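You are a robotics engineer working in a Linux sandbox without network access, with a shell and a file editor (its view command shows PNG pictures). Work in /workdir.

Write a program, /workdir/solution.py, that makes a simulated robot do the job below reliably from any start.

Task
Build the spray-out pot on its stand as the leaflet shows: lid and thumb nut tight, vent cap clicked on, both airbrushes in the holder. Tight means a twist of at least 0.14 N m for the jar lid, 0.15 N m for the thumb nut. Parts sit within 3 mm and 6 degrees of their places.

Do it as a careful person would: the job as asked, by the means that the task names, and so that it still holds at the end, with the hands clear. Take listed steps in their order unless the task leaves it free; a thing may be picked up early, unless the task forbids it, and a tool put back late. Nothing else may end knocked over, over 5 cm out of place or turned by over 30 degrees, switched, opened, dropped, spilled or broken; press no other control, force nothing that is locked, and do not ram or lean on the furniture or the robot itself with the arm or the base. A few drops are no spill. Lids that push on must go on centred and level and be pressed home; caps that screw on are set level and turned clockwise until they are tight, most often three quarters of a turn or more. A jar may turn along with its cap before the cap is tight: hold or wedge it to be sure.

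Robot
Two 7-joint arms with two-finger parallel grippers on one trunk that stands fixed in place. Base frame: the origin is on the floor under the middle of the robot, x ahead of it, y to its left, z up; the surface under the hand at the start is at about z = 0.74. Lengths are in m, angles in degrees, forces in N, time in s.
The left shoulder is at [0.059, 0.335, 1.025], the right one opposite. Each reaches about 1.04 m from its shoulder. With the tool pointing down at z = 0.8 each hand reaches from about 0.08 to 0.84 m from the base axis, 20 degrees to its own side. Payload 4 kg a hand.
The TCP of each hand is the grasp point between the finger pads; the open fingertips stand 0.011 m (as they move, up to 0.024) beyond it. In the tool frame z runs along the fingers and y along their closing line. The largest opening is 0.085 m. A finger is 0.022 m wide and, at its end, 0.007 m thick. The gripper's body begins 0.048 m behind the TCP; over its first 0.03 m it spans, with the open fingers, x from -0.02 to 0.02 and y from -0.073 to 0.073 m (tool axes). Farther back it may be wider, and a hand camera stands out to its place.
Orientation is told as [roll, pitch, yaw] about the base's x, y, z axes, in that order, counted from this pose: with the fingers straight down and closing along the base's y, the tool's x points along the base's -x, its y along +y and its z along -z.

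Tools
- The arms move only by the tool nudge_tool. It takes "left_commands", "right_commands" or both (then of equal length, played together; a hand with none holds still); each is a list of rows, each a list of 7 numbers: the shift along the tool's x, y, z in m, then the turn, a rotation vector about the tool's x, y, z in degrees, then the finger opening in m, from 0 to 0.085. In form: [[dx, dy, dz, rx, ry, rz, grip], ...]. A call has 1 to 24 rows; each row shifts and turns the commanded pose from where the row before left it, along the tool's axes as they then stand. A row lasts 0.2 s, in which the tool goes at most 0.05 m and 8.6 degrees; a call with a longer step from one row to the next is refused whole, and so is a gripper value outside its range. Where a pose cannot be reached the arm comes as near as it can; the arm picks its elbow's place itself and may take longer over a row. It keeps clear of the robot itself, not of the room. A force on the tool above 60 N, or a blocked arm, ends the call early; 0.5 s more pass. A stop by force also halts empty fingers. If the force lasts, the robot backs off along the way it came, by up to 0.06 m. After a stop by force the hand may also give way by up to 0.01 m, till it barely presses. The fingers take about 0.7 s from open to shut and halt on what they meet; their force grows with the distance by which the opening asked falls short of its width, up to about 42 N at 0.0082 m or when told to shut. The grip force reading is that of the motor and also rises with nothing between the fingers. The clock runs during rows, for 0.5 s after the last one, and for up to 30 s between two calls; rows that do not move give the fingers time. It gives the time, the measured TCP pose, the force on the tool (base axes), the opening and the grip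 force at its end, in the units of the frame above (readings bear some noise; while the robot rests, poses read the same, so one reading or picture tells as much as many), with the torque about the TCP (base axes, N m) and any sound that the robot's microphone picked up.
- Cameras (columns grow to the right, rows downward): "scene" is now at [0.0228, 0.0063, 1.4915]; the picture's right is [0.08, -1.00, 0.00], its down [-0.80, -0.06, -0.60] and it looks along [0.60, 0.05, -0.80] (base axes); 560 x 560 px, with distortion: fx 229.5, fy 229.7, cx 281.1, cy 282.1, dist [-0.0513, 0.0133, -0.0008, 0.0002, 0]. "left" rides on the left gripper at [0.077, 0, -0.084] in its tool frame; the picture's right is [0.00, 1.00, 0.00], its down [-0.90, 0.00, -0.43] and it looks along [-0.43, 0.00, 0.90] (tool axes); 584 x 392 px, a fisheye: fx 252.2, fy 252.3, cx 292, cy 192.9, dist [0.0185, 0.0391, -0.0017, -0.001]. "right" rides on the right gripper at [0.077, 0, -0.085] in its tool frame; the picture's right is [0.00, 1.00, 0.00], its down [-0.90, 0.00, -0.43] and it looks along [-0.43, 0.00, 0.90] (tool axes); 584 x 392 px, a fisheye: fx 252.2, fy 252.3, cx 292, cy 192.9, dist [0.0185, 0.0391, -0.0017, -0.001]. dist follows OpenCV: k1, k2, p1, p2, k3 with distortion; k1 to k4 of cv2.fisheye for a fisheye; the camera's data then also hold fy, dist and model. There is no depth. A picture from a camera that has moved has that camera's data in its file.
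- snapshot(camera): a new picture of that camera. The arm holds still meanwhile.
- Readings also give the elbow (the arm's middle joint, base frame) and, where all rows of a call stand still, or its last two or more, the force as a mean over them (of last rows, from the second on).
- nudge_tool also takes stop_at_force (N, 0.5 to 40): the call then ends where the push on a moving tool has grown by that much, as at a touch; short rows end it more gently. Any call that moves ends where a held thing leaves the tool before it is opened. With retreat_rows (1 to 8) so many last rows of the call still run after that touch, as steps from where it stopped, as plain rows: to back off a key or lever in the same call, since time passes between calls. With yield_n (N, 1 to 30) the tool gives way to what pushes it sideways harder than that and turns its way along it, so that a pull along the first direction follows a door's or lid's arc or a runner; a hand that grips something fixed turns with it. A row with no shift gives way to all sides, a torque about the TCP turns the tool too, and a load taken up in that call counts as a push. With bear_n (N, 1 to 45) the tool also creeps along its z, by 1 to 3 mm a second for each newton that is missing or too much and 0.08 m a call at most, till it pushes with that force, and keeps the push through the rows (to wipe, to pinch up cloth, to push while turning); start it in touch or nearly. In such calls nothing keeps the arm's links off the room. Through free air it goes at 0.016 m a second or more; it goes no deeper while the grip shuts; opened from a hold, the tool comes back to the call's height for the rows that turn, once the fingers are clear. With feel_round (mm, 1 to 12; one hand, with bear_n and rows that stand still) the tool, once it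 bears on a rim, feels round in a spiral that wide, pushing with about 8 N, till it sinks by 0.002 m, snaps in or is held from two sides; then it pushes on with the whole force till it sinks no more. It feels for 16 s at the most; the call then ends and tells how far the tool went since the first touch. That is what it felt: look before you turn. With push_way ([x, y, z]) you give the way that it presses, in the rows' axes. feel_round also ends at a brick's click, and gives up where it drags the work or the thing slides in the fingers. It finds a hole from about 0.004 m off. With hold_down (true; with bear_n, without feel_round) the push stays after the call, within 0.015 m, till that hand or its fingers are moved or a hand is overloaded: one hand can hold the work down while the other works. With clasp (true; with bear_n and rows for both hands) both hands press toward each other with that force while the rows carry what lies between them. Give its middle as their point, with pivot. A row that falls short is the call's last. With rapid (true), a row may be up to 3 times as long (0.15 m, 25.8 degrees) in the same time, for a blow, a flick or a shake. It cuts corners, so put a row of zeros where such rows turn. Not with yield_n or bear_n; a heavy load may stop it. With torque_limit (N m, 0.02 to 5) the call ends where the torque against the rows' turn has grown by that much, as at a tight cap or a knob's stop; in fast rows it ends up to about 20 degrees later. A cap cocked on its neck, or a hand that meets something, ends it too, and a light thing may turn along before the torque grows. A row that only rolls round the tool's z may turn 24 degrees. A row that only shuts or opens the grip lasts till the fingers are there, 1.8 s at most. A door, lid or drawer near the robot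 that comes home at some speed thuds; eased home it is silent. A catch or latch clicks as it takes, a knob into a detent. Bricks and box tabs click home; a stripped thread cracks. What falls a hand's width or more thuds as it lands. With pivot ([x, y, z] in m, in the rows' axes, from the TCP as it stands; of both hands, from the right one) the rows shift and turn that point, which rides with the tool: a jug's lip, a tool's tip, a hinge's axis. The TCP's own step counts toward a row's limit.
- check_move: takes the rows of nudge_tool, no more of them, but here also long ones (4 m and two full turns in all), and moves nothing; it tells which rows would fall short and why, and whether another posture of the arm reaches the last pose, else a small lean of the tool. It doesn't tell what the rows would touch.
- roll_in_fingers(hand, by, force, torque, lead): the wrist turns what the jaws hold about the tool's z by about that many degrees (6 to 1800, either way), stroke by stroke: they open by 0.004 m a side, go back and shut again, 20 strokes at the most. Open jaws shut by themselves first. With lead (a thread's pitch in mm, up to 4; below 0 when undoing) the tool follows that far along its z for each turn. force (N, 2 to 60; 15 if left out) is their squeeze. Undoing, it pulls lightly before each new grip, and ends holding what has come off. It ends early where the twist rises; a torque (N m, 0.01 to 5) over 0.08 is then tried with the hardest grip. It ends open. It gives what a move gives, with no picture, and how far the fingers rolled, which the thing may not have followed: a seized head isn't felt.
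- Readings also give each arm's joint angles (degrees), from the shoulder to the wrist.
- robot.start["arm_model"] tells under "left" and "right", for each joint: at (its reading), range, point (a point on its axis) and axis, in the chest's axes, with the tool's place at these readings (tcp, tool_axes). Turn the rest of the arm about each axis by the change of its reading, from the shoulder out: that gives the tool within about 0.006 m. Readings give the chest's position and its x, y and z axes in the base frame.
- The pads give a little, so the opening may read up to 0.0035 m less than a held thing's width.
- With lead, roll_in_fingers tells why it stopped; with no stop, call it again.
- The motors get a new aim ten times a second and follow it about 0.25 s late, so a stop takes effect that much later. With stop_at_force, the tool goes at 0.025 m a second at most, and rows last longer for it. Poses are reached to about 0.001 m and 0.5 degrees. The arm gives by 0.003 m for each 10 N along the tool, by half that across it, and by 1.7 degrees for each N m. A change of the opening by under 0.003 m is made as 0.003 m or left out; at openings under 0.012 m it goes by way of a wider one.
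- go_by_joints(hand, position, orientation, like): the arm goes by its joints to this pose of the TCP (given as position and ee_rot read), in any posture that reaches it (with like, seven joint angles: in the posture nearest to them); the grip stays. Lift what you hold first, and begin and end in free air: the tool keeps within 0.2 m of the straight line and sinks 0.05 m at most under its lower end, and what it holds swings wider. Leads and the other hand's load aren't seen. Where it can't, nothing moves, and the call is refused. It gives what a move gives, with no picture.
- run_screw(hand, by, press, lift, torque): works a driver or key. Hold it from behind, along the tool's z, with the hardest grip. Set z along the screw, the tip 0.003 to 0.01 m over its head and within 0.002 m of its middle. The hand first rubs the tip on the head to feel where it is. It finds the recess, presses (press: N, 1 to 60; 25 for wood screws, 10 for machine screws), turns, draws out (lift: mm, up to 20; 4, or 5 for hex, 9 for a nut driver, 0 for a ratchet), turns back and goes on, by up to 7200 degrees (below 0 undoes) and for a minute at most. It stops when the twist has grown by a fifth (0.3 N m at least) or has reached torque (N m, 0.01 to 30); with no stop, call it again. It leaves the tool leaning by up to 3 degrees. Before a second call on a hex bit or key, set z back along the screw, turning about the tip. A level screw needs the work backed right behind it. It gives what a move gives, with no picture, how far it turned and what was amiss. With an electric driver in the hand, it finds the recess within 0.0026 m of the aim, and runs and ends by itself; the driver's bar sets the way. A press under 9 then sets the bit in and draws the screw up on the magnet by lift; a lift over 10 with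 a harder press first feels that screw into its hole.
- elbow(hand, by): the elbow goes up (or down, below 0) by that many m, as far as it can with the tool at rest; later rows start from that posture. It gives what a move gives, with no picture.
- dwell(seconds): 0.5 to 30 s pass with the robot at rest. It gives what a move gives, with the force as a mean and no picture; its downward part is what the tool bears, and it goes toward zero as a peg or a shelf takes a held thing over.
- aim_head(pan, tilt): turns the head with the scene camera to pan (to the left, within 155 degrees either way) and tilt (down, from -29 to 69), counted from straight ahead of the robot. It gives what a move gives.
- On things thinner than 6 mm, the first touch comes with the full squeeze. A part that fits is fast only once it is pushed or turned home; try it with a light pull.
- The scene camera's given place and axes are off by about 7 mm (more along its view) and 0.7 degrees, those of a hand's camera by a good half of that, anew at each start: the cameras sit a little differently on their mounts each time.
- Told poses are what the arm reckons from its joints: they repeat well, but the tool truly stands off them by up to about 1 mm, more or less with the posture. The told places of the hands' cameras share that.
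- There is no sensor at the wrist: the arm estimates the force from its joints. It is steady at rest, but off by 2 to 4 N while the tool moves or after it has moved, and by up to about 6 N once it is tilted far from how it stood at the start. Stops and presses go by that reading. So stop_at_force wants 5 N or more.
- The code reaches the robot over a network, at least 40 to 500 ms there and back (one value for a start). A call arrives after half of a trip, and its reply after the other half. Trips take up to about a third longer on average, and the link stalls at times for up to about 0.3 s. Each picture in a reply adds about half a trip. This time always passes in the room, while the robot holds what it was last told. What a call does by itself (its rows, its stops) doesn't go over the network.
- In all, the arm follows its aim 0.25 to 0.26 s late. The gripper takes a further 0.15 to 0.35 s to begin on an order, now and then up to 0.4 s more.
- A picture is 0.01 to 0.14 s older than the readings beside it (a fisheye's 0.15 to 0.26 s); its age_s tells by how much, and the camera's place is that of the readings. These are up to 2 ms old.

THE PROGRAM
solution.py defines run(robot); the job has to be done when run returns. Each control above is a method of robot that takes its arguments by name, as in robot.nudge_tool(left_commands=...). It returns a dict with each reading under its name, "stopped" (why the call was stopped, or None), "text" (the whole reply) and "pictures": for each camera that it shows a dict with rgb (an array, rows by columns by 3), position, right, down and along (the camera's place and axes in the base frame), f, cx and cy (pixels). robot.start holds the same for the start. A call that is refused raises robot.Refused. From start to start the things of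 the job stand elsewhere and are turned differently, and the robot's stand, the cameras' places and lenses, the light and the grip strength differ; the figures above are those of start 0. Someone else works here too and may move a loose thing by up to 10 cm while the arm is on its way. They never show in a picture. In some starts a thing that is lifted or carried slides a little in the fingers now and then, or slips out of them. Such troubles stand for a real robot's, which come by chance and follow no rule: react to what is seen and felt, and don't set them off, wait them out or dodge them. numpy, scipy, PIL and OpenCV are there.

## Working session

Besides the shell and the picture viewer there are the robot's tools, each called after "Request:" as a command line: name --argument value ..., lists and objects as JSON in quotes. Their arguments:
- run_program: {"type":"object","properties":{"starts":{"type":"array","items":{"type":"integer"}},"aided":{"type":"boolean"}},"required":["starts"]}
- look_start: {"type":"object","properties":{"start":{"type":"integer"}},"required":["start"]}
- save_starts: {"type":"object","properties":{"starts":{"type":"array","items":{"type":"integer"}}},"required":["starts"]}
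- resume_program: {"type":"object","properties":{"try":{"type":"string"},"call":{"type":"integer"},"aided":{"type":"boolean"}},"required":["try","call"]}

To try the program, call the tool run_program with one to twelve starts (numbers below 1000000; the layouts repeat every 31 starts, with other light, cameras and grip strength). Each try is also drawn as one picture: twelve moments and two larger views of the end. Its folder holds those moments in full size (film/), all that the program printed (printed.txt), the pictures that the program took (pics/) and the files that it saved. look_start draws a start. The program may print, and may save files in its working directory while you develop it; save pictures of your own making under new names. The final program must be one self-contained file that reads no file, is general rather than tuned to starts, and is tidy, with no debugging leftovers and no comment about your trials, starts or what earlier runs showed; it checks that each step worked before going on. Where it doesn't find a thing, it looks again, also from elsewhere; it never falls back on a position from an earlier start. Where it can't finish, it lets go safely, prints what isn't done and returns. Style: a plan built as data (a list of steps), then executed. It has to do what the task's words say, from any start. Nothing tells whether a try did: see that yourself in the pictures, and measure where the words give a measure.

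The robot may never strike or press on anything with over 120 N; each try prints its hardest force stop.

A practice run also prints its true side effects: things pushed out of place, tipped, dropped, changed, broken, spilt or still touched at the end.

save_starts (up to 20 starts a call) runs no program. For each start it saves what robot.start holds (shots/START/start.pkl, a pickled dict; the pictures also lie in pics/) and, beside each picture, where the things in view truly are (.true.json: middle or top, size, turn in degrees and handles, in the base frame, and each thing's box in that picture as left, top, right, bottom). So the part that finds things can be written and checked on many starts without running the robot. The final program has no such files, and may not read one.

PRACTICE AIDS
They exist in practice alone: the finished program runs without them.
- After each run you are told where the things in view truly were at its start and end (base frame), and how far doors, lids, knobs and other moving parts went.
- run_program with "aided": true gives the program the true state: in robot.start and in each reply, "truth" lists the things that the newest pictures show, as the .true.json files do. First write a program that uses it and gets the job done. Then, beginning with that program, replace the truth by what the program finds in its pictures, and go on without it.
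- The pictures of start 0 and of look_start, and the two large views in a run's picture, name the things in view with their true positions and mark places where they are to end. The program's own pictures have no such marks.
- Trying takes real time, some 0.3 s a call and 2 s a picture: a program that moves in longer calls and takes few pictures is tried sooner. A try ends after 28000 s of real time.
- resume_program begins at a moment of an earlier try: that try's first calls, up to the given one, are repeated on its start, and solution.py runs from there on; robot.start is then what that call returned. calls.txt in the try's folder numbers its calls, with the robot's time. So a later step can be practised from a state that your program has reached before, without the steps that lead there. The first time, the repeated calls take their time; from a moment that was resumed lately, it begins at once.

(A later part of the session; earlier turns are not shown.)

Request:
run_program --starts '[9304,9834,10362,10890,11418,11947,12475,13003,13531,14059,14587,15117]'

```text
start 9304: the program ran to its end; ended at 1172 s after 548 calls; force stops 0; side effects: none; picture: runs/038_start9304/film.png
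truly, at the start (base frame, m): jar middle [0.557, 0.333, 0.78], turned 71.0 degrees; splash guard middle [0.745, 0.277, 0.765], turned 66.0 degrees; vent filter middle [0.523, 0.003, 0.754], turned 89.0 degrees; square post middle [0.758, -0.2, 0.8], turned -90.0 degrees; holder bar middle [0.691, -0.161, 0.754], turned -45.0 degrees; red-handled airbrush middle [0.457, 0.025, 0.747], turned 129.0 degrees; red-handled airbrush middle [0.513, -0.244, 0.751], turned 38.0 degrees; jar lid middle [0.527, 0.22, 0.763], turned 88.0 degrees; vent cap middle [0.757, 0.17, 0.756], turned -163.0 degrees; thumb nut middle [0.668, 0.201, 0.753], turned -157.0 degrees; ink middle [0.538, -0.445, 0.777], turned -90.0 degrees; pot stand middle [0.613, 0.05, 0.765], turned -90.0 degrees; pot board middle [0.658, 0.05, 0.751], turned -90.0 degrees; fixative middle [0.608, -0.48, 0.777], turned -90.0 degrees; thinner middle [0.543, -0.515, 0.777], turned -90.0 degrees; pad box middle [0.573, 0.555, 0.754], turned -2.0 degrees
truly, at the end (base frame, m): jar middle [0.614, 0.113, 0.792], turned 54.0 degrees; square post middle [0.612, -0.007, 0.812], turned -90.0 degrees; holder bar middle [0.612, -0.008, 0.851], turned -89.0 degrees; red-handled airbrush middle [0.615, 0.033, 0.875], turned -89.0 degrees; red-handled airbrush middle [0.617, -0.047, 0.875], turned -90.0 degrees; jar lid middle [0.612, 0.113, 0.833], turned -89.0 degrees; vent cap middle [0.614, 0.113, 0.853], turned 171.0 degrees; thumb nut middle [0.611, -0.007, 0.862], turned 180.0 degrees; thinner middle [0.543, -0.515, 0.777], turned -90.0 degrees; ink middle [0.538, -0.445, 0.777], turned -90.0 degrees; fixative middle [0.608, -0.48, 0.777], turned -90.0 degrees; pad box middle [0.573, 0.555, 0.754], turned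 -2.0 degrees; folded white t-shirt middle [0.403, -0.66, 0.771], turned -89.0 degrees; folded white t-shirt middle [0.413, -0.655, 0.75], turned -91.0 degrees; polish tin middle [0.563, 0.635, 0.753], turned -90.0 degrees; caddy middle [0.593, -0.665, 0.757], turned -90.0 degrees
truly, parts that move: brown carton right wall turns from 90 (shut) to 0 (open) degrees: 2 at the start, 2 to 2 on the way, 2 at the end
set the filter into the lid: the filter has slid in the fingers
done

start 9834: the program ran to its end; ended at 1565 s after 651 calls; force stops 0; side effects: none; picture: runs/038_start9834/film.png
truly, at the start (base frame, m): jar middle [0.763, 0.381, 0.778], turned 152.0 degrees; splash guard middle [0.489, 0.401, 0.765], turned -38.0 degrees; vent filter middle [0.462, 0.054, 0.752], turned 114.0 degrees; square post middle [0.708, -0.15, 0.8], turned -90.0 degrees; holder bar middle [0.717, -0.022, 0.754], turned 70.0 degrees; red-handled airbrush middle [0.452, -0.101, 0.751], turned 39.0 degrees; red-handled airbrush middle [0.543, -0.243, 0.75], turned 35.0 degrees; jar lid middle [0.583, 0.401, 0.763], turned 92.0 degrees; vent cap middle [0.691, 0.282, 0.756], turned 60.0 degrees; thumb nut middle [0.679, -0.11, 0.753], turned 113.0 degrees; pad box middle [0.523, 0.605, 0.754], turned -2.0 degrees; pot stand middle [0.563, 0.1, 0.765], turned -90.0 degrees; pot board middle [0.608, 0.1, 0.751], turned -90.0 degrees; polish tin middle [0.513, 0.685, 0.753], turned -90.0 degrees; ink middle [0.488, -0.395, 0.777], turned -90.0 degrees
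truly, at the end (base frame, m): jar middle [0.564, 0.162, 0.792], turned -147.0 degrees; square post middle [0.563, 0.042, 0.812], turned -90.0 degrees; holder bar middle [0.563, 0.042, 0.851], turned 89.0 degrees; red-handled airbrush middle [0.567, 0.003, 0.875], turned -91.0 degrees; red-handled airbrush middle [0.568, 0.082, 0.875], turned -90.0 degrees; jar lid middle [0.561, 0.162, 0.833], turned -89.0 degrees; vent cap middle [0.564, 0.162, 0.853], turned 43.0 degrees; thumb nut middle [0.563, 0.042, 0.862], turned 134.0 degrees; thinner middle [0.493, -0.465, 0.777], turned -90.0 degrees; ink middle [0.488, -0.395, 0.777], turned -90.0 degrees; fixative middle [0.558, -0.43, 0.777], turned -90.0 degrees; folded white t-shirt middle [0.353, -0.61, 0.771], turned -89.0 degrees; pad box middle [0.523, 0.605, 0.754], turned -2.0 degrees; folded white t-shirt middle [0.363, -0.606, 0.75], turned -91.0 degrees; caddy middle [0.543, -0.615, 0.757], turned -90.0 degrees; polish tin middle [0.513, 0.685, 0.753], turned -90.0 degrees
set the first airbrush into the holder: the fingers did not close on the first airbrush
set the second airbrush into the holder: the fingers met something on their way to the second airbrush
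done

start 10362: the program ran to its end; ended at 1207 s after 632 calls; force stops 0; side effects: none; picture: runs/038_start10362/film.png
truly, at the start (base frame, m): jar middle [0.65, 0.208, 0.78], turned -78.0 degrees; splash guard middle [0.646, 0.29, 0.765], turned 167.0 degrees; vent filter middle [0.739, 0.319, 0.751], turned -170.0 degrees; square post middle [0.758, -0.25, 0.8], turned -90.0 degrees; holder bar middle [0.773, -0.069, 0.754], turned 98.0 degrees; red-handled airbrush middle [0.496, -0.16, 0.75], turned -93.0 degrees; red-handled airbrush middle [0.594, -0.324, 0.751], turned 114.0 degrees; jar lid middle [0.57, 0.187, 0.763], turned -4.0 degrees; vent cap middle [0.726, 0.147, 0.756], turned 116.0 degrees; thumb nut middle [0.711, 0.014, 0.753], turned 75.0 degrees; pot stand middle [0.613, 0.0, 0.765], turned -90.0 degrees; pot board middle [0.658, 0.0, 0.751], turned -90.0 degrees; ink middle [0.538, -0.495, 0.777], turned -90.0 degrees; fixative middle [0.608, -0.53, 0.777], turned -90.0 degrees; thinner middle [0.543, -0.565, 0.777], turned -90.0 degrees
truly, at the end (base frame, m): jar middle [0.614, 0.062, 0.792], turned 6.0 degrees; square post middle [0.613, -0.058, 0.812], turned -89.0 degrees; holder bar middle [0.613, -0.058, 0.851], turned 90.0 degrees; red-handled airbrush middle [0.618, -0.018, 0.875], turned -89.0 degrees; red-handled airbrush middle [0.619, -0.098, 0.874], turned -90.0 degrees; jar lid middle [0.612, 0.062, 0.833], turned -89.0 degrees; vent cap middle [0.614, 0.062, 0.853], turned 72.0 degrees; thumb nut middle [0.613, -0.058, 0.862], turned 65.0 degrees; ink middle [0.538, -0.495, 0.777], turned -90.0 degrees; thinner middle [0.543, -0.565, 0.777], turned -90.0 degrees; pad box middle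 [0.573, 0.505, 0.754], turned -2.0 degrees; fixative middle [0.608, -0.53, 0.777], turned -90.0 degrees; polish tin middle [0.563, 0.585, 0.753], turned -90.0 degrees; folded white t-shirt middle [0.403, -0.71, 0.771], turned -89.0 degrees; lacquer bottle middle [0.598, 0.665, 0.777], turned -90.0 degrees; folded white t-shirt middle [0.413, -0.705, 0.75], turned -91.0 degrees
truly, parts that move: brown carton right wall turns from 90 (shut) to 0 (open) degrees: 2 at the start, 2 to 2 on the way, 2 at the end; brown carton right top flap turns from 90 (shut) to 0 (open) degrees: -0 at the start, -0 to -0 on the way, -0 at the end
set the post into its socket: the post has slid far in the fingers
set the thumb nut on the stud: the thumb nut has slipped out of the fingers
set the first airbrush into the holder: the first airbrush has slipped out of the fingers
done

start 10890: the program ran to its end; ended at 1294 s after 586 calls; force stops 0; side effects: none; picture: runs/038_start10890/film.png
truly, at the start (base frame, m): jar middle [0.714, 0.201, 0.78], turned -120.0 degrees; splash guard middle [0.502, 0.242, 0.759], turned -131.0 degrees; vent filter middle [0.577, 0.07, 0.754], turned -109.0 degrees; square post middle [0.708, -0.35, 0.8], turned -90.0 degrees; holder bar middle [0.709, -0.103, 0.754], turned -118.0 degrees; red-handled airbrush middle [0.464, -0.29, 0.751], turned 23.0 degrees; red-handled airbrush middle [0.53, -0.426, 0.751], turned 123.0 degrees; jar lid middle [0.478, 0.061, 0.763], turned 106.0 degrees; vent cap middle [0.705, 0.005, 0.756], turned -87.0 degrees; thumb nut middle [0.702, 0.058, 0.753], turned -78.0 degrees; pot stand middle [0.563, -0.1, 0.765], turned -90.0 degrees; pot board middle [0.608, -0.1, 0.751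], turned -90.0 degrees; ink middle [0.488, -0.595, 0.777], turned -90.0 degrees; fixative middle [0.558, -0.63, 0.777], turned -90.0 degrees; thinner middle [0.493, -0.665, 0.777], turned -90.0 degrees; pad box middle [0.523, 0.405, 0.754], turned -2.0 degrees
truly, at the end (base frame, m): jar middle [0.564, -0.037, 0.792], turned -148.0 degrees; square post middle [0.563, -0.158, 0.812], turned -90.0 degrees; holder bar middle [0.563, -0.158, 0.851], turned -90.0 degrees; red-handled airbrush middle [0.568, -0.197, 0.874], turned -90.0 degrees; red-handled airbrush middle [0.568, -0.117, 0.875], turned -90.0 degrees; jar lid middle [0.562, -0.037, 0.833], turned -90.0 degrees; vent cap middle [0.564, -0.037, 0.853], turned -107.0 degrees; thumb nut middle [0.563, -0.158, 0.862], turned -71.0 degrees; ink middle [0.488, -0.595, 0.777], turned -90.0 degrees; lacquer bottle middle [0.548, 0.565, 0.777], turned -90.0 degrees; polish tin middle [0.513, 0.485, 0.753], turned -90.0 degrees; pad box middle [0.523, 0.405, 0.754], turned -2.0 degrees; touch-up bottle middle [0.543, 0.635, 0.777], turned -90.0 degrees; fixative middle [0.558, -0.63, 0.777], turned -90.0 degrees; thinner middle [0.493, -0.665, 0.777], turned -90.0 degrees; brown carton right top flap middle [0.445, 0.625, 0.744], turned to -0.0 degrees (shut 90.0, open 0.0)
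truly, parts that move: brown carton right top flap turns from 90 (shut) to 0 (open) degrees: -0 at the start, -0 to -0 on the way, -0 at the end; brown carton back top flap turns from 90 (shut) to 0 (open) degrees: 0 at the start, 0 to 0 on the way, 0 at the end
done

start 11418: the program ran to its end; ended at 1262 s after 554 calls; force stops 0; side effects: none; picture: runs/038_start11418/film.png
truly, at the start (base frame, m): jar middle [0.475, 0.319, 0.78], turned -109.0 degrees; splash guard middle [0.594, 0.395, 0.759], turned 139.0 degrees; vent filter middle [0.741, 0.312, 0.754], turned -173.0 degrees; square post middle [0.708, -0.2, 0.8], turned -90.0 degrees; holder bar middle [0.646, -0.037, 0.754], turned -98.0 degrees; red-handled airbrush middle [0.566, -0.125, 0.78], turned -90.0 degrees; red-handled airbrush middle [0.447, -0.077, 0.75], turned -40.0 degrees; jar lid middle [0.509, 0.219, 0.763], turned 24.0 degrees; vent cap middle [0.67, 0.15, 0.756], turned -80.0 degrees; thumb nut middle [0.756, -0.071, 0.751], turned -89.0 degrees; pot stand middle [0.563, 0.05, 0.765], turned -90.0 degrees; pot board middle [0.608, 0.05, 0.751], turned -90.0 degrees; ink middle [0.488, -0.445, 0.777], turned -90.0 degrees; fixative middle [0.558, -0.48, 0.777], turned -90.0 degrees; pot leaflet middle [0.878, 0.05, 0.873], turned -90.0 degrees; pad box middle [0.523, 0.555, 0.754], turned -2.0 degrees
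truly, at the end (base frame, m): jar middle [0.563, 0.112, 0.792], turned -40.0 degrees; square post middle [0.563, -0.008, 0.812], turned -90.0 degrees; holder bar middle [0.563, -0.008, 0.851], turned -91.0 degrees; red-handled airbrush middle [0.57, 0.032, 0.874], turned -89.0 degrees; red-handled airbrush middle [0.569, -0.048, 0.874], turned -91.0 degrees; jar lid middle [0.561, 0.112, 0.833], turned -90.0 degrees; vent cap middle [0.563, 0.112, 0.853], turned -102.0 degrees; thumb nut middle [0.563, -0.008, 0.862], turned -161.0 degrees; thinner middle [0.493, -0.515, 0.777], turned -90.0 degrees; ink middle [0.488, -0.445, 0.777], turned -90.0 degrees; fixative middle [0.558, -0.48, 0.777], turned -90.0 degrees; pad box middle [0.523, 0.555, 0.754], turned -2.0 degrees; polish tin middle [0.513, 0.635, 0.753], turned -90.0 degrees; folded white t-shirt middle [0.353, -0.66, 0.771], turned -89.0 degrees; folded white t-shirt middle [0.363, -0.656, 0.75], turned -91.0 degrees; caddy middle [0.543, -0.665, 0.757], turned -90.0 degrees
done

start 11947: the program ran to its end; ended at 1356 s after 645 calls; force stops 0; side effects: none; picture: runs/038_start11947/film.png
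truly, at the start (base frame, m): jar middle [0.702, 0.162, 0.78], turned 24.0 degrees; splash guard middle [0.534, 0.171, 0.765], turned 89.0 degrees; vent filter middle [0.588, 0.082, 0.754], turned -112.0 degrees; square post middle [0.708, -0.35, 0.8], turned -90.0 degrees; holder bar middle [0.668, 0.045, 0.754], turned -70.0 degrees; red-handled airbrush middle [0.453, -0.356, 0.751], turned 12.0 degrees; red-handled airbrush middle [0.576, -0.427, 0.751], turned -46.0 degrees; jar lid middle [0.47, 0.052, 0.763], turned -97.0 degrees; vent cap middle [0.739, -0.06, 0.756], turned -160.0 degrees; thumb nut middle [0.741, -0.229, 0.753], turned -79.0 degrees; pad box middle [0.523, 0.405, 0.754], turned -2.0 degrees; pot stand middle [0.563, -0.1, 0.765], turned -90.0 degrees; pot board middle [0.608, -0.1, 0.751], turned -90.0 degrees; polish tin middle [0.513, 0.485, 0.753], turned -90.0 degrees; lacquer bottle middle [0.548, 0.565, 0.777], turned -90.0 degrees
truly, at the end (base frame, m): jar middle [0.564, -0.038, 0.792], turned 173.0 degrees; square post middle [0.563, -0.158, 0.812], turned -90.0 degrees; holder bar middle [0.563, -0.158, 0.851], turned -90.0 degrees; red-handled airbrush middle [0.568, -0.117, 0.874], turned -90.0 degrees; red-handled airbrush middle [0.569, -0.197, 0.874], turned -91.0 degrees; jar lid middle [0.562, -0.038, 0.833], turned -89.0 degrees; vent cap middle [0.564, -0.038, 0.853], turned -172.0 degrees; thumb nut middle [0.563, -0.158, 0.862], turned -76.0 degrees; ink middle [0.488, -0.595, 0.777], turned -90.0 degrees; lacquer bottle middle [0.548, 0.565, 0.777], turned -90.0 degrees; polish tin middle [0.513, 0.485, 0.753], turned -90.0 degrees; pad box middle [0.523, 0.405, 0.754], turned -2.0 degrees; touch-up bottle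 middle [0.543, 0.635, 0.777], turned -90.0 degrees; fixative middle [0.558, -0.63, 0.777], turned -90.0 degrees; thinner middle [0.493, -0.665, 0.777], turned -90.0 degrees; brown carton right top flap middle [0.445, 0.625, 0.744], turned to -0.0 degrees (shut 90.0, open 0.0)
truly, parts that move: brown carton right top flap turns from 90 (shut) to 0 (open) degrees: -0 at the start, -0 to -0 on the way, -0 at the end; brown carton back top flap turns from 90 (shut) to 0 (open) degrees: 0 at the start, 0 to 0 on the way, 0 at the end
set the first airbrush into the holder: the fingers met something on their way to the first airbrush
set the second airbrush into the holder: the fingers did not close on the second airbrush
set the second airbrush into the holder: the second airbrush has slid in the fingers
done

start 12475: the program ran to its end; ended at 1144 s after 595 calls; force stops 0; side effects: none; picture: runs/038_start12475/film.png
truly, at the start (base frame, m): jar middle [0.722, 0.242, 0.78], turned 6.0 degrees; splash guard middle [0.544, 0.119, 0.765], turned -41.0 degrees; vent filter middle [0.512, 0.012, 0.752], turned 38.0 degrees; square post middle [0.758, -0.3, 0.8], turned -90.0 degrees; holder bar middle [0.705, -0.153, 0.754], turned -94.0 degrees; red-handled airbrush middle [0.556, -0.386, 0.75], turned 55.0 degrees; red-handled airbrush middle [0.491, -0.178, 0.749], turned 48.0 degrees; jar lid middle [0.514, 0.23, 0.763], turned 70.0 degrees; vent cap middle [0.678, 0.128, 0.756], turned 56.0 degrees; thumb nut middle [0.732, -0.253, 0.753], turned -72.0 degrees; pot stand middle [0.613, -0.05, 0.765], turned -90.0 degrees; pad box middle [0.573, 0.455, 0.754], turned -2.0 degrees; pot board middle [0.658, -0.05, 0.751],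 turned -90.0 degrees
truly, at the end (base frame, m): jar middle [0.613, 0.012, 0.792], turned -16.0 degrees; square post middle [0.613, -0.108, 0.812], turned -89.0 degrees; holder bar middle [0.613, -0.108, 0.851], turned -91.0 degrees; red-handled airbrush middle [0.617, -0.148, 0.874], turned -92.0 degrees; red-handled airbrush middle [0.618, -0.068, 0.875], turned -90.0 degrees; jar lid middle [0.611, 0.012, 0.833], turned -90.0 degrees; vent cap middle [0.613, 0.012, 0.853], turned 68.0 degrees; thumb nut middle [0.613, -0.108, 0.862], turned -56.0 degrees; ink middle [0.538, -0.545, 0.777], turned -90.0 degrees; thinner middle [0.543, -0.615, 0.777], turned -90.0 degrees; polish tin middle [0.563, 0.535, 0.753], turned -90.0 degrees; pad box middle [0.573, 0.455, 0.754], turned -2.0 degrees; fixative middle [0.608, -0.58, 0.777], turned -90.0 degrees; lacquer bottle middle [0.598, 0.615, 0.777], turned -90.0 degrees; brown carton right wall middle [0.413, 0.675, 0.744], turned to 2.0 degrees (shut 90.0, open 0.0); brown carton right top flap middle [0.495, 0.675, 0.744], turned to -0.0 degrees (shut 90.0, open 0.0)
truly, parts that move: brown carton right wall turns from 90 (shut) to 0 (open) degrees: 2 at the start, 2 to 2 on the way, 2 at the end; brown carton right top flap turns from 90 (shut) to 0 (open) degrees: -0 at the start, -0 to -0 on the way, -0 at the end
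set the jar into the stand's ring: the jar has slid in the fingers
hang the splash guard into the jar: the splash guard is no longer where it was
set the first airbrush into the holder: the first airbrush has slid in the fingers
done

start 13003: the program ran to its end; ended at 1230 s after 583 calls; force stops 0; side effects: none; picture: runs/038_start13003/film.png
truly, at the start (base frame, m): jar middle [0.706, 0.242, 0.78], turned 112.0 degrees; splash guard middle [0.429, 0.155, 0.759], turned -95.0 degrees; vent filter middle [0.681, 0.181, 0.754], turned 16.0 degrees; square post middle [0.708, -0.3, 0.8], turned -90.0 degrees; holder bar middle [0.665, -0.007, 0.754], turned -67.0 degrees; red-handled airbrush middle [0.566, -0.225, 0.78], turned -90.0 degrees; red-handled airbrush middle [0.566, -0.295, 0.78], turned -90.0 degrees; jar lid middle [0.569, 0.122, 0.763], turned -101.0 degrees; vent cap middle [0.692, 0.124, 0.756], turned 170.0 degrees; thumb nut middle [0.726, -0.262, 0.753], turned 171.0 degrees; pot stand middle [0.563, -0.05, 0.765], turned -90.0 degrees; pad box middle [0.523, 0.455, 0.754], turned -2.0 degrees; pot board middle [0.608, -0.05, 0.751], turned -90.0 degrees; polish tin middle [0.513, 0.535, 0.753], turned -90.0 degrees; pot leaflet middle [0.873, -0.112, 0.873], turned -89.0 degrees; lacquer bottle middle [0.548, 0.615, 0.777], turned -90.0 degrees
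truly, at the end (base frame, m): jar middle [0.564, 0.012, 0.792], turned -81.0 degrees; square post middle [0.562, -0.108, 0.812], turned -90.0 degrees; holder bar middle [0.561, -0.109, 0.851], turned -91.0 degrees; red-handled airbrush middle [0.565, -0.149, 0.875], turned -91.0 degrees; red-handled airbrush middle [0.565, -0.068, 0.875], turned -91.0 degrees; jar lid middle [0.561, 0.012, 0.833], turned -89.0 degrees; vent cap middle [0.564, 0.012, 0.853], turned 164.0 degrees; thumb nut middle [0.561, -0.109, 0.863], turned 136.0 degrees; ink middle [0.488, -0.545, 0.777], turned -90.0 degrees; thinner middle [0.493, -0.615, 0.777], turned -90.0 degrees; polish tin middle [0.513, 0.535, 0.753], turned -90.0 degrees; pad box middle [0.523, 0.455, 0.754], turned -2.0 degrees; fixative middle [0.558, -0.58, 0.777], turned -90.0 degrees; lacquer bottle middle [0.548, 0.615, 0.777], turned -90.0 degrees; touch-up bottle middle [0.543, 0.685, 0.777], turned -90.0 degrees; brown carton right wall middle [0.363, 0.675, 0.744], turned to 2.0 degrees (shut 90.0, open 0.0)
truly, parts that move: brown carton right wall turns from 90 (shut) to 0 (open) degrees: 2 at the start, 2 to 2 on the way, 2 at the end
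set the jar into the stand's ring: the jar has slipped out of the fingers
set the thumb nut on the stud: the thumb nut is no longer where it was
set the thumb nut on the stud: the thumb nut has slipped out of the fingers
done

start 13531: the program ran to its end; ended at 1215 s after 546 calls; force stops 0; side effects: none; picture: runs/038_start13531/film.png
truly, at the start (base frame, m): jar middle [0.525, 0.275, 0.778], turned -82.0 degrees; splash guard middle [0.439, 0.051, 0.759], turned -90.0 degrees; vent filter middle [0.606, 0.266, 0.752], turned 160.0 degrees; square post middle [0.708, -0.3, 0.8], turned -90.0 degrees; holder bar middle [0.66, -0.016, 0.754], turned -104.0 degrees; red-handled airbrush middle [0.566, -0.225, 0.78], turned -90.0 degrees; red-handled airbrush middle [0.434, -0.217, 0.749], turned 38.0 degrees; jar lid middle [0.481, 0.175, 0.763], turned 74.0 degrees; vent cap middle [0.732, 0.078, 0.756], turned 18.0 degrees; thumb nut middle [0.725, -0.101, 0.753], turned -171.0 degrees; pad box middle [0.523, 0.455, 0.754], turned -2.0 degrees; pot stand middle [0.563, -0.05, 0.765], turned -90.0 degrees; pot board middle [0.608, -0.05, 0.751], turned -90.0 degrees; polish tin middle [0.513, 0.535, 0.753], turned -90.0 degrees; lacquer bottle middle [0.548, 0.615, 0.777], turned -90.0 degrees; ink middle [0.488, -0.545, 0.777], turned -90.0 degrees
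truly, at the end (base frame, m): jar middle [0.563, 0.012, 0.792], turned -113.0 degrees; square post middle [0.563, -0.108, 0.812], turned -90.0 degrees; holder bar middle [0.563, -0.108, 0.851], turned -91.0 degrees; red-handled airbrush middle [0.568, -0.068, 0.875], turned -90.0 degrees; red-handled airbrush middle [0.568, -0.147, 0.874], turned -92.0 degrees; jar lid middle [0.561, 0.012, 0.833], turned -90.0 degrees; vent cap middle [0.563, 0.012, 0.853], turned 20.0 degrees; thumb nut middle [0.563, -0.108, 0.862], turned -163.0 degrees; ink middle [0.488, -0.545, 0.777], turned -90.0 degrees; thinner middle [0.493, -0.615, 0.777], turned -90.0 degrees; polish tin middle [0.513, 0.535, 0.753], turned -90.0 degrees; pad box middle [0.523, 0.455, 0.754], turned -2.0 degrees; fixative middle [0.558, -0.58, 0.777], turned -90.0 degrees; lacquer bottle middle [0.548, 0.615, 0.777], turned -90.0 degrees; touch-up bottle middle [0.543, 0.685, 0.777], turned -90.0 degrees; brown carton right top flap middle [0.445, 0.675, 0.744], turned to -0.0 degrees (shut 90.0, open 0.0)
truly, parts that move: brown carton right top flap turns from 90 (shut) to 0 (open) degrees: -0 at the start, -0 to -0 on the way, -0 at the end
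set the first airbrush into the holder: the first airbrush has slid in the fingers
done

start 14059: the program ran to its end; ended at 1086 s after 553 calls; force stops 0; side effects: none; picture: runs/038_start14059/film.png
truly, at the start (base frame, m): jar middle [0.764, 0.234, 0.78], turned 36.0 degrees; splash guard middle [0.489, 0.125, 0.759], turned -128.0 degrees; vent filter middle [0.558, 0.292, 0.754], turned -2.0 degrees; square post middle [0.758, -0.25, 0.8], turned -90.0 degrees; holder bar middle [0.754, -0.167, 0.754], turned -114.0 degrees; red-handled airbrush middle [0.616, -0.174, 0.78], turned -90.0 degrees; red-handled airbrush middle [0.468, -0.155, 0.747], turned 119.0 degrees; jar lid middle [0.596, 0.175, 0.763], turned -90.0 degrees; vent cap middle [0.674, 0.167, 0.756], turned 52.0 degrees; thumb nut middle [0.77, -0.045, 0.753], turned 112.0 degrees; pad box middle [0.573, 0.505, 0.754], turned -2.0 degrees; pot stand middle [0.613, 0.0, 0.765], turned -90.0 degrees; pot board middle [0.658, 0.0, 0.751], turned -90.0 degrees; polish tin middle [0.563, 0.585, 0.753], turned -90.0 degrees
truly, at the end (base frame, m): jar middle [0.613, 0.062, 0.792], turned -142.0 degrees; square post middle [0.612, -0.058, 0.812], turned -90.0 degrees; holder bar middle [0.612, -0.058, 0.851], turned -92.0 degrees; red-handled airbrush middle [0.618, -0.018, 0.875], turned -91.0 degrees; red-handled airbrush middle [0.616, -0.097, 0.874], turned -92.0 degrees; jar lid middle [0.611, 0.062, 0.833], turned -85.0 degrees; vent cap middle [0.613, 0.062, 0.853], turned 32.0 degrees; thumb nut middle [0.612, -0.058, 0.862], turned 134.0 degrees; ink middle [0.538, -0.495, 0.777], turned -90.0 degrees; thinner middle [0.543, -0.565, 0.777],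 turned -90.0 degrees; pad box middle [0.573, 0.505, 0.754], turned -2.0 degrees; fixative middle [0.608, -0.53, 0.777], turned -90.0 degrees; polish tin middle [0.563, 0.585, 0.753], turned -90.0 degrees; folded white t-shirt middle [0.403, -0.71, 0.771], turned -89.0 degrees; lacquer bottle middle [0.598, 0.665, 0.777], turned -90.0 degrees; folded white t-shirt middle [0.413, -0.705, 0.75], turned -91.0 degrees
truly, parts that move: brown carton right wall turns from 90 (shut) to 0 (open) degrees: 2 at the start, 2 to 2 on the way, 2 at the end; brown carton right top flap turns from 90 (shut) to 0 (open) degrees: -0 at the start, -0 to -0 on the way, -0 at the end
set the holder bar on the post: the holder bar has slid in the fingers
set the second airbrush into the holder: the second airbrush has slid in the fingers
done

start 14587: the program ran to its end; ended at 1179 s after 554 calls; force stops 0; side effects: none; picture: runs/038_start14587/film.png
truly, at the start (base frame, m): jar middle [0.739, 0.316, 0.78], turned 80.0 degrees; splash guard middle [0.545, 0.308, 0.765], turned 154.0 degrees; vent filter middle [0.592, 0.222, 0.754], turned 71.0 degrees; square post middle [0.708, -0.2, 0.8], turned -90.0 degrees; holder bar middle [0.656, 0.068, 0.754], turned 111.0 degrees; red-handled airbrush middle [0.422, -0.084, 0.747], turned 126.0 degrees; red-handled airbrush middle [0.508, -0.247, 0.753], turned 63.0 degrees; jar lid middle [0.496, 0.227, 0.763], turned -89.0 degrees; vent cap middle [0.736, -0.051, 0.756], turned -70.0 degrees; thumb nut middle [0.637, -0.069, 0.753], turned -179.0 degrees; pad box middle [0.523, 0.555, 0.754], turned -2.0 degrees; pot stand middle [0.563, 0.05, 0.765], turned -90.0 degrees; pot board middle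 [0.608, 0.05, 0.751], turned -90.0 degrees; polish tin middle [0.513, 0.635, 0.753], turned -90.0 degrees; lacquer bottle middle [0.548, 0.715, 0.777], turned -90.0 degrees; ink middle [0.488, -0.445, 0.777], turned -90.0 degrees
truly, at the end (base frame, m): jar middle [0.563, 0.112, 0.792], turned -112.0 degrees; square post middle [0.562, -0.008, 0.812], turned -90.0 degrees; holder bar middle [0.562, -0.008, 0.851], turned 92.0 degrees; red-handled airbrush middle [0.565, 0.032, 0.875], turned -89.0 degrees; red-handled airbrush middle [0.569, -0.047, 0.874], turned -90.0 degrees; jar lid middle [0.561, 0.112, 0.833], turned -90.0 degrees; vent cap middle [0.563, 0.112, 0.853], turned -75.0 degrees; thumb nut middle [0.562, -0.008, 0.862], turned 164.0 degrees; thinner middle [0.493, -0.515, 0.777], turned -90.0 degrees; ink middle [0.488, -0.445, 0.777], turned -90.0 degrees; fixative middle [0.558, -0.48, 0.777], turned -90.0 degrees; pad box middle [0.523, 0.555, 0.754], turned -2.0 degrees; polish tin middle [0.513, 0.635, 0.753], turned -90.0 degrees; folded white t-shirt middle [0.353, -0.66, 0.771], turned -89.0 degrees; folded white t-shirt middle [0.363, -0.656, 0.75], turned -91.0 degrees; caddy middle [0.543, -0.665, 0.757], turned -90.0 degrees
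done

start 15117: the program ran to its end; ended at 1205 s after 523 calls; force stops 0; side effects: none; picture: runs/038_start15117/film.png
truly, at the start (base frame, m): jar middle [0.763, 0.291, 0.78], turned -110.0 degrees; splash guard middle [0.616, 0.235, 0.765], turned 56.0 degrees; vent filter middle [0.579, 0.319, 0.751], turned 162.0 degrees; square post middle [0.758, -0.25, 0.8], turned -90.0 degrees; holder bar middle [0.732, 0.081, 0.754], turned 82.0 degrees; red-handled airbrush middle [0.616, -0.174, 0.78], turned -90.0 degrees; red-handled airbrush middle [0.635, -0.333, 0.749], turned 139.0 degrees; jar lid middle [0.507, 0.136, 0.762], turned 97.0 degrees; vent cap middle [0.79, -0.004, 0.756], turned 122.0 degrees; thumb nut middle [0.749, 0.207, 0.753], turned -122.0 degrees; pot stand middle [0.613, 0.0, 0.765], turned -90.0 degrees; pot board middle [0.658, 0.0, 0.751], turned -90.0 degrees; pad box middle [0.573, 0.505, 0.754], turned -2.0 degrees; ink middle [0.538, -0.495, 0.777], turned -90.0 degrees; fixative middle [0.608, -0.53, 0.777], turned -90.0 degrees; polish tin middle [0.563, 0.585, 0.753], turned -90.0 degrees
truly, at the end (base frame, m): jar middle [0.614, 0.062, 0.792], turned -125.0 degrees; square post middle [0.613, -0.058, 0.812], turned -90.0 degrees; holder bar middle [0.613, -0.058, 0.851], turned 91.0 degrees; red-handled airbrush middle [0.618, -0.018, 0.874], turned -89.0 degrees; red-handled airbrush middle [0.62, -0.097, 0.874], turned -90.0 degrees; jar lid middle [0.612, 0.062, 0.833], turned -92.0 degrees; vent cap middle [0.614, 0.062, 0.853], turned 151.0 degrees; thumb nut middle [0.613, -0.058, 0.862], turned -152.0 degrees; ink middle [0.538, -0.495, 0.777], turned -90.0 degrees; thinner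 middle [0.543, -0.565, 0.777], turned -90.0 degrees; pad box middle [0.573, 0.505, 0.754], turned -2.0 degrees; fixative middle [0.608, -0.53, 0.777], turned -90.0 degrees; polish tin middle [0.563, 0.585, 0.753], turned -90.0 degrees; lacquer bottle middle [0.598, 0.665, 0.777], turned -90.0 degrees; folded white t-shirt middle [0.403, -0.71, 0.771], turned -89.0 degrees; folded white t-shirt middle [0.413, -0.705, 0.75], turned -91.0 degrees
truly, parts that move: brown carton right wall turns from 90 (shut) to 0 (open) degrees: 2 at the start, 2 to 2 on the way, 2 at the end
done
```

```bash
cd /workdir && cat dev/lg.sh; W=200 bash dev/lg.sh 038_start13003 9 12 | grep -v "None" | head -60; echo; W=200 bash dev/lg.sh 038_start14059 5 6
```

```text
#!/bin/bash
# lg.sh RUN [from-step] [to-step]: compact log
awk -v a="${2:-0}" -v b="${3:-999}" '/^=====/{k=$2+0} k>=a&&k<=b' /workdir/runs/$1/log.txt | grep -v -e ' snap ' -e 'nudge . n[0-9]*  .*op [0-9.]* [0-9.]* $' -e '^   moved' -e "'stop_at_force': 9} .*op [0-9.]* [0-9.]* $" -e ^END -e ^STEP | sed -e 's/ T \[[^]]*\]//' -e 's/ postures.*//' | cut -c1-${W:-210}
===== 9 338 t 652.1
CHOOSE holder bar right cost -0.0 open 0.044 take-tilt 0 give-tilt 0 tool [ 0.   0.  25.9]
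SHOWS ['pick'] holder bar True [0.88] [665.4  -7.2 746.1] tilt 0.1 yaw -157.4 
SHOWS ['insert'] holder bar True [0.81, 0.79] [ 563.2 -108.8  878. ] tilt 0.2 yaw -179.5 
  #358 t689.6 nudge r n18 {'stop_at_force': 6} [0.5637, -0.1079, 0.8691] [0.4, 0.0, -90.2] F [1.8, 1.6, 1.6] op 0.022 39.8 stopped in row 18 (right hand): TOUCH
INSERTED holder bar proud 0.4
SHOWS ['check'] holder bar True [0.84, 0.83] [ 563.4 -107.9  843.2] tilt 0.1 yaw 179.9 
CHECK holder bar True [ 0.  -0.   0.2]
===== 10 365 t 698.5
CHOOSE thumb nut right cost -0.4 open 0.047 take-tilt 0 give-tilt 0 tool [ 0.   0.  26.8]
SHOWS ['pick'] thumb nut False [0.0] [ 725.2 -262.3  746.2] tilt 0.0 yaw -30.4 
PRINT set the thumb nut on the stud: the thumb nut is no longer where it was
  #383 t729.4 elbow r n0 {'by': 0.016} [0.6856, -0.1936, 0.8323] [21.0, -15.1, -131.8] F [1.8, 0.6, 0.4] op 0.0464 0.0 
  #389 t740.9 elbow r n0 {'by': 0.016} [0.6993, -0.2995, 0.8362] [0.9, -16.6, 68.6] F [1.4, 0.2, 1.7] op 0.0464 0.1 
FIND thumb nut True [ 672.9 -185.2  746.2] tilt 0.0 yaw -67.9 [np.float64(0.74), np.float64(0.26), np.float64(0.26)]  0.7s
CHOOSE thumb nut right cost -0.4 open 0.047 take-tilt 0 give-tilt 0 tool [ 0.   0.  26.8]
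SHOWS ['pick'] thumb nut True [0.72] [ 673.  -186.   746.2] tilt 0.0 yaw -67.9 
  #402 t758.8 nudge r n6  [0.5979, -0.1324, 0.9073] [0.0, 0.1, 87.2] F [1.3, 0.5, 1.3] op 0.0 28.8 heard: thud | stopped in row 5 (right hand): the held thing left the tool
PRINT set the thumb nut on the stud: the thumb nut has slipped out of the fingers
  #406 t765.6 nudge r n10 {'stop_at_force': 15} [0.5982, -0.1328, 0.9525] [0.0, 0.0, 87.3] F [2.5, 3.0, 0.4] op 0.0121 0.0 
FIND thumb nut True [ 646.6 -163.9  746.2] tilt 0.0 yaw 128.3 [np.float64(0.75), np.float64(0.72), np.float64(0.72)]  1.6s
CHOOSE thumb nut right cost 0.1 open 0.047 take-tilt 0 give-tilt 0 tool [ 0.   0.  26.8]
SHOWS ['pick'] thumb nut True [0.68] [ 646.8 -164.2  746.2] tilt 0.0 yaw 128.3 
SHOWS ['insert'] thumb nut True [0.5, 0.6] [ 562.6 -106.5  878. ] tilt 0.2 yaw 120.0 
  #442 t824.5 nudge r n9 {'stop_at_force': 6} [0.5648, -0.1096, 0.8881] [0.2, -0.2, 120.0] F [1.5, 0.6, 1.0] op 0.0244 39.7 stopped in row 9 (right hand): TOUCH
INSERTED thumb nut proud 0.1
SHOWS ['check'] thumb nut True [0.6, 0.63] [ 563.6 -108.2  860.6] tilt 0.4 yaw 120.0 
CHECK thumb nut True [ 0.2 -0.1 -0.3]
===== 11 448 t 830.2
SHOWS ['straddle'] thumb nut True [0.59, 0.44] [ 563.7 -108.2  860.8] tilt 0.3 yaw 0.2 
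  #464 t925.7 roll_ r n0 {'by': 900, 'force': 40, 'torque': 0.19, 'lead': 1} [0.5621, -0.1085, 0.8862] [-0.2, -0.8, 59.9] F [2.2, 2.5, 0.0] op 0.0387 0.0 fingers rolled: 900.0 | strokes: 6
SHOWS ['twist'] thumb nut True [0.56, 0.43] [ 563.3 -108.3  858.4] tilt 0.6 yaw 179.7 
TWIST thumb nut False proud -2.6
  #472 t1003.8 roll_ r n0 {'by': 900, 'force': 40, 'torque': 0.19, 'lead': 1} [0.5627, -0.1072, 0.8844] [-0.2, -0.3, 59.2] F [2.4, 1.6, 0.5] op 0.0387 0.1 fingers rolled: 900.0 | strokes: 6
SHOWS ['twist'] thumb nut True [0.58, 0.38] [ 562.9 -108.4  856.1] tilt 0.9 yaw 0.5 
TWIST thumb nut False proud -4.8
  #481 t1049.6 roll_ r n0 {'by': 900, 'force': 40, 'torque': 0.19, 'lead': 1} [0.5625, -0.1079, 0.8839] [0.0, -0.9, 117.9] F [1.7, 1.5, -1.0] op 0.0392 0.1 fingers rolled: 346.0 | strokes: 4 | stopped
SHOWS ['twist'] thumb nut True [0.53, 0.41] [ 563.  -108.4  855.4] tilt 1.0 yaw 13.5 
TWIST thumb nut True proud -5.6
  #489 t1071.3 roll_ r n0 {'by': 30, 'force': 40, 'torque': 0.42} [0.5635, -0.1087, 0.8828] [0.0, 0.1, 107.9] F [1.1, 0.2, -0.8] op 0.0363 0.0 fingers rolled: 2.0 | strokes: 2 | stopped: the twist at 
SHOWS ['twist'] thumb nut True [0.57, 0.43] [ 563.4 -108.4  855.4] tilt 1.1 yaw 12.0 
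TWIST thumb nut True proud -5.6
  #497 t1091.0 roll_ r n0 {'by': 20, 'force': 40, 'torque': 0.19} [0.5635, -0.109, 0.8822] [-0.1, 0.1, 95.7] F [0.8, 1.5, -0.3] op 0.0376 0.1 fingers rolled: 2.0 | strokes: 2 | stopped: the twist at t
SHOWS ['twist'] thumb nut True [0.61, 0.42] [ 563.3 -108.4  855.3] tilt 1.3 yaw 9.8 
TWIST thumb nut True proud -5.7
===== 12 503 t 1096.9
CHOOSE first airbrush right cost 1.1 open 0.034 take-tilt 6 give-tilt 0 tool [ 4.   0.  15.1]
SHOWS ['pick'] first airbrush True [0.72] [ 560.6 -292.9  780.4] tilt 6.5 yaw -8.7 
SHOWS ['insert'] first airbrush True [0.74, 0.74] [561.2 -67.4 903.8] tilt 2.4 yaw 0.1 
  #525 t1138.4 nudge r n15 {'stop_at_force': 6} [0.5693, -0.0686, 0.8897] [-2.3, -0.6, 179.8] F [1.1, 2.5, 1.9] op 0.0121 40.3 stopped in row 15 (right hand): TOUCH
INSERTED first airbrush proud -0.7
SHOWS ['check'] first airbrush True [0.73, 0.6] [563.1 -65.2 875. ] tilt 2.5 yaw -0.1 
   JUMP first airbrush [-1.1  2.4  0.8] [ 0.8 -2.2  0.6] 0.6s
CHECK first airbrush True [-0.7  1.2 -0. ]

===== 5 199 t 382.7
SHOWS ['straddle'] lid True [0.56, 0.45] [612.3  62.4 816. ] tilt 0.2 yaw 174.3 
  #209 t402.2 roll_ l n0 {'by': 170.0, 'force': 40, 'torque': 0.42} [0.6117, 0.0629, 0.8482] [-0.1, 0.1, 24.5] F [1.5, 0.3, 0.0] op 0.0712 0.2 fingers rolled: 170.0 | strokes: 2
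SHOWS ['twist'] lid True [0.65, 0.54] [612.6  63.1 816. ] tilt 0.4 yaw 4.8 
TWIST lid False proud -4.0
===== 6 214 t 406.7
CHOOSE filter left cost 0.5 open 0.044 take-tilt 0 give-tilt 0 tool [ 0.   0.  31.4]
SHOWS ['pick'] filter True [0.68] [558.4 292.4 745.5] tilt 0.1 yaw -64.4 
  #235 t444.1 elbow r n0 {'by': 0.029} [0.6137, -0.0514, 0.8645] [0.1, 50.9, -90.1] F [0.8, 0.1, 0.3] op 0.0656 0.1 
SHOWS ['insert'] filter True [0.41, 0.38] [612.7  62.3 861.2] tilt 0.3 yaw -87.3 
  #240 t451.2 nudge l n10 {'stop_at_force': 6} [0.6126, 0.0633, 0.8735] [0.0, 0.1, 32.8] F [0.6, 0.2, 1.4] op 0.0216 35.5 stopped in row 10 (left hand): TOUCH
INSERTED filter proud -0.8
SHOWS ['check'] filter True [0.78, 0.74] [613.   63.  842.5] tilt 0.7 yaw -87.2 
CHECK filter True [ 0.6  0.3 -0.8]
```

```bash
cd /workdir && for r in 9834 11947; do grep -B9 -E "PRINT.*(did not close|met something)" runs/038_start$r/log.txt | grep -v "snap\|elbow" | cut -c1-200; grep -E "CHOOSE.*airbrush [lr]|PRINT" runs/038_start$r/log.txt | cut -c1-130; echo; done
```

```text
  #485 t1243.0 nudge r n8  [0.5578, -0.2622, 0.9711] [-2.1, 23.6, -78.7] F [-0.4, 0.1, -1.1] T [0.11, 0.11, 0.07] op 0.0348 0.1 
  #486 t1245.7 nudge r n7  [0.4492, -0.5001, 1.0311] [0.1, -0.2, -69.8] F [1.4, 1.9, -2.3] T [-0.2, 0.15, -0.01] op 0.0352 0.1 
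  #487 t1247.2 nudge l n1  [0.5257, 0.0737, 0.9455] [-9.7, -11.1, 90.7] F [-1.0, -3.0, -0.5] T [0.48, 0.05, -0.12] op 0.0449 0.2 
  #488 t1248.7 nudge l n2  [0.5314, 0.0735, 0.9543] [-3.9, -3.6, 94.5] F [-0.9, -2.1, -1.0] T [0.36, -0.11, -0.14] op 0.0449 0.0 
SHOWS ['pick'] first airbrush True [0.61] [566.7  83.7 881. ] tilt 6.3 yaw 3.8 
  #491 t1252.1 nudge l n1  [0.5352, 0.0776, 0.9408] [-4.0, -4.1, 93.5] F [-1.2, -0.7, -1.0] T [0.21, -0.1, 0.04] op 0.0449 0.0 
  #492 t1253.9 nudge l n4 {'stop_at_force': 9} [0.5367, 0.0789, 0.9259] [-4.0, -4.1, 93.5] F [-1.3, -2.1, -0.4] T [0.26, -0.12, 0.02] op 0.0449 0.2 
  #493 t1255.9 nudge l n1  [0.5363, 0.0783, 0.9288] [-4.1, -4.1, 93.5] F [-2.8, -1.7, 2.0] T [0.33, -0.16, -0.1] op 0.0 33.7 
PRINT set the first airbrush into the holder: the fingers did not close on the first airbrush
--
  #537 t1340.6 nudge r n8  [0.5579, -0.2625, 0.9711] [-1.7, 23.4, -78.7] F [0.2, -0.4, -2.1] T [0.26, 0.09, 0.02] op 0.0348 0.1 
  #538 t1343.0 nudge r n7  [0.4493, -0.4998, 1.0302] [0.2, 0.0, -69.8] F [0.3, 2.2, -1.5] T [-0.2, 0.18, 0.18] op 0.0348 0.0 
  #539 t1344.6 nudge l n1  [0.5254, 0.0837, 0.9441] [8.6, 0.0, -90.6] F [-1.0, -1.6, -1.1] T [0.26, -0.03, -0.05] op 0.0449 0.0 
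  #540 t1348.1 nudge l n12  [0.4482, -0.0402, 0.898] [-3.5, 5.9, -177.0] F [-1.0, -2.1, -1.9] T [0.28, 0.03, -0.01] op 0.0449 0.1 
  #541 t1350.1 nudge l n5  [0.4268, -0.0653, 0.8059] [-6.4, 3.3, 162.6] F [-1.0, -1.5, -1.5] T [0.25, -0.13, -0.09] op 0.0449 0.1 
SHOWS ['pick'] second airbrush True [0.61] [451.5 -95.3 751.3] tilt 94.3 yaw -98.8 
  #544 t1353.8 nudge l n1  [0.4281, -0.0631, 0.7946] [-5.8, 3.5, 161.7] F [-1.0, -0.9, -1.1] T [0.21, -0.02, -0.03] op 0.0449 0.1 
  #545 t1356.1 nudge l n5 {'stop_at_force': 9} [0.4296, -0.0622, 0.7755] [-5.9, 3.6, 161.6] F [-0.2, -2.9, -2.4] T [0.48, -0.12, -0.15] op 0.0449 0.0 stopped in row 5 (left hand): TOUCH
PRINT set the second airbrush into the holder: the fingers met something on their way to the second airbrush
CHOOSE first airbrush left cost 8.9 open 0.033 take-tilt 9 give-tilt 80 tool [44.6 20.6  3.6] postures [  0.685  62.926  -6.517 15
CHOOSE first airbrush right cost 3.1 open 0.045 take-tilt 23 give-tilt 60 tool [-33.2  15.5  34. ] postures [  0.653  83.587   2.7
CHOOSE first airbrush left cost 2.4 open 0.045 take-tilt 18 give-tilt 13 tool [-34.5  -3.1  42.6] postures [  0.666  86.169 -15.04
CHOOSE first airbrush left cost 0.8 open 0.045 take-tilt 6 give-tilt 9 tool [-34.6   0.   42.9] postures [  0.574  64.697   6.073 
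PRINT set the first airbrush into the holder: the fingers did not close on the first airbrush
CHOOSE first airbrush left cost 1.0 open 0.045 take-tilt 10 give-tilt 9 tool [-34.6   0.   42.9] postures [  0.522  49.353   3.752
CHOOSE second airbrush left cost 4.1 open 0.045 take-tilt 7 give-tilt 90 tool [-31.8  17.9  25.2] postures [  0.549  46.841   9.78
PRINT set the second airbrush into the holder: the fingers met something on their way to the second airbrush
CHOOSE second airbrush right cost 3.4 open 0.045 take-tilt 4 give-tilt 90 tool [-31.8  17.9  25.2] postures [  0.448  29.508   5.2
CHOOSE second airbrush left cost 3.3 open 0.045 take-tilt 24 give-tilt 22 tool [-34.4  -6.1  41.8] postures [  0.659  78.913 -23.9
PRINT done

  #424 t973.8 nudge l n12  [0.5735, 0.1593, 0.9851] [23.5, 1.1, -172.8] F [-0.1, -0.2, 0.4] T [0.05, -0.15, -0.08] op 0.0332 0.1 
  #425 t977.4 nudge l n13  [0.5139, 0.4008, 1.0174] [-1.9, 7.9, 105.2] F [1.2, -0.7, -0.9] T [0.27, 0.03, -0.08] op 0.0332 0.2 
  #426 t979.4 nudge l n6  [0.4515, 0.5009, 1.0292] [0.0, 0.3, 69.7] F [1.9, -1.2, -0.6] T [0.25, 0.13, -0.04] op 0.0332 0.0 
  #427 t980.8 nudge r n1  [0.5636, -0.1582, 0.9194] [0.0, 0.0, 76.9] F [-2.9, 0.4, -1.0] T [0.04, -0.54, 0.09] op 0.0452 0.1 
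  #428 t984.0 nudge r n12  [0.4514, -0.3178, 0.8089] [-6.7, -3.8, 138.1] F [-2.4, 0.0, -2.5] T [0.09, -0.53, -0.17] op 0.0452 0.0 
SHOWS ['pick'] first airbrush True [0.65] [ 455.3 -350.9  752.4] tilt 97.1 yaw -123.7 
  #431 t986.6 nudge r n1  [0.4514, -0.3174, 0.7985] [-6.7, -3.8, 137.5] F [-2.7, 1.7, -0.3] T [-0.22, -0.36, -0.05] op 0.0452 0.1 
  #432 t988.6 nudge r n6 {'stop_at_force': 9} [0.4523, -0.314, 0.7793] [-6.6, -3.8, 137.5] F [-2.8, 0.4, 0.1] T [0.04, -0.53, 0.06] op 0.0452 0.1 stopped in row 6 (right hand): TOUCH
PRINT set the first airbrush into the holder: the fingers met something on their way to the first airbrush
--
  #515 t1133.2 nudge l n12  [0.5171, 0.3852, 1.0152] [-0.2, 9.6, 113.3] F [-0.4, -1.7, 0.0] T [0.27, -0.12, 0.03] op 0.0332 0.0 
  #516 t1135.3 nudge l n7  [0.4509, 0.5, 1.0296] [-0.2, 0.1, 69.7] F [1.8, -2.2, -0.8] T [0.37, 0.27, 0.04] op 0.0332 0.0 
  #517 t1136.9 nudge r n1  [0.5679, -0.1152, 0.9446] [2.7, 0.0, -180.0] F [-2.7, 1.2, -1.7] T [-0.04, -0.55, -0.01] op 0.0448 0.0 
  #518 t1139.9 nudge r n11  [0.533, -0.4435, 0.8166] [-8.3, -5.9, 132.6] F [-1.8, 1.8, -0.7] T [-0.15, -0.29, 0.06] op 0.0448 0.2 
SHOWS ['pick'] second airbrush True [0.49] [ 572.4 -429.5  749.7] tilt 53.5 yaw 31.9 
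  #521 t1142.7 nudge r n1  [0.5326, -0.4368, 0.8055] [-7.8, -5.7, 129.7] F [-3.1, 1.3, -1.4] T [-0.13, -0.6, -0.19] op 0.0448 0.1 
  #522 t1144.4 nudge r n5 {'stop_at_force': 9} [0.5342, -0.4324, 0.7815] [-7.9, -5.8, 129.8] F [-2.9, 0.9, -0.6] T [0.05, -0.71, 0.12] op 0.0448 0.0 
  #523 t1146.0 nudge r n1  [0.5343, -0.4326, 0.7819] [-7.9, -5.7, 129.8] F [-2.8, 1.1, -0.7] T [0.03, -0.69, 0.12] op 0.0 31.4 
PRINT set the second airbrush into the holder: the fingers did not close on the second airbrush
CHOOSE first airbrush left cost 7.6 open 0.045 take-tilt 27 give-tilt 70 tool [-32.8  18.2  31.7] postures [  0.631  36.311  26.62
CHOOSE first airbrush right cost 4.7 open 0.045 take-tilt 8 give-tilt 100 tool [-31.3  17.6  22.1] postures [  0.389  24.872  18.1
PRINT set the first airbrush into the holder: the fingers met something on their way to the first airbrush
CHOOSE first airbrush right cost 3.5 open 0.045 take-tilt 11 give-tilt 100 tool [-31.3  17.6  22.1] postures [  0.414  33.094  18.
CHOOSE first airbrush right cost 1.3 open 0.034 take-tilt 3 give-tilt 0 tool [ 4.   0.  15.1] postures [  0.566  58.087  -0.239 21
CHOOSE second airbrush right cost 1.8 open 0.045 take-tilt 10 give-tilt 60 tool [-33.2 -15.5  34. ] postures [  0.493  41.215  15.
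CHOOSE second airbrush right cost 1.8 open 0.045 take-tilt 10 give-tilt 60 tool [-33.2 -15.5  34. ] postures [  0.493  41.215  15.
PRINT set the second airbrush into the holder: the fingers did not close on the second airbrush
CHOOSE second airbrush right cost 3.4 open 0.045 take-tilt 1 give-tilt 90 tool [-31.8  17.9  25.2] postures [  0.517  41.11   -0.3
CHOOSE second airbrush right cost 2.0 open 0.045 take-tilt 13 give-tilt 9 tool [-34.6   0.   42.9] postures [  0.633  82.238   8.0
PRINT set the second airbrush into the holder: the second airbrush has slid in the fingers
CHOOSE second airbrush right cost 0.2 open 0.000 take-tilt 9 give-tilt 12 tool [-34.   -1.3  36.1] postures [ 0.499 51.641 -3.485 
PRINT done
```

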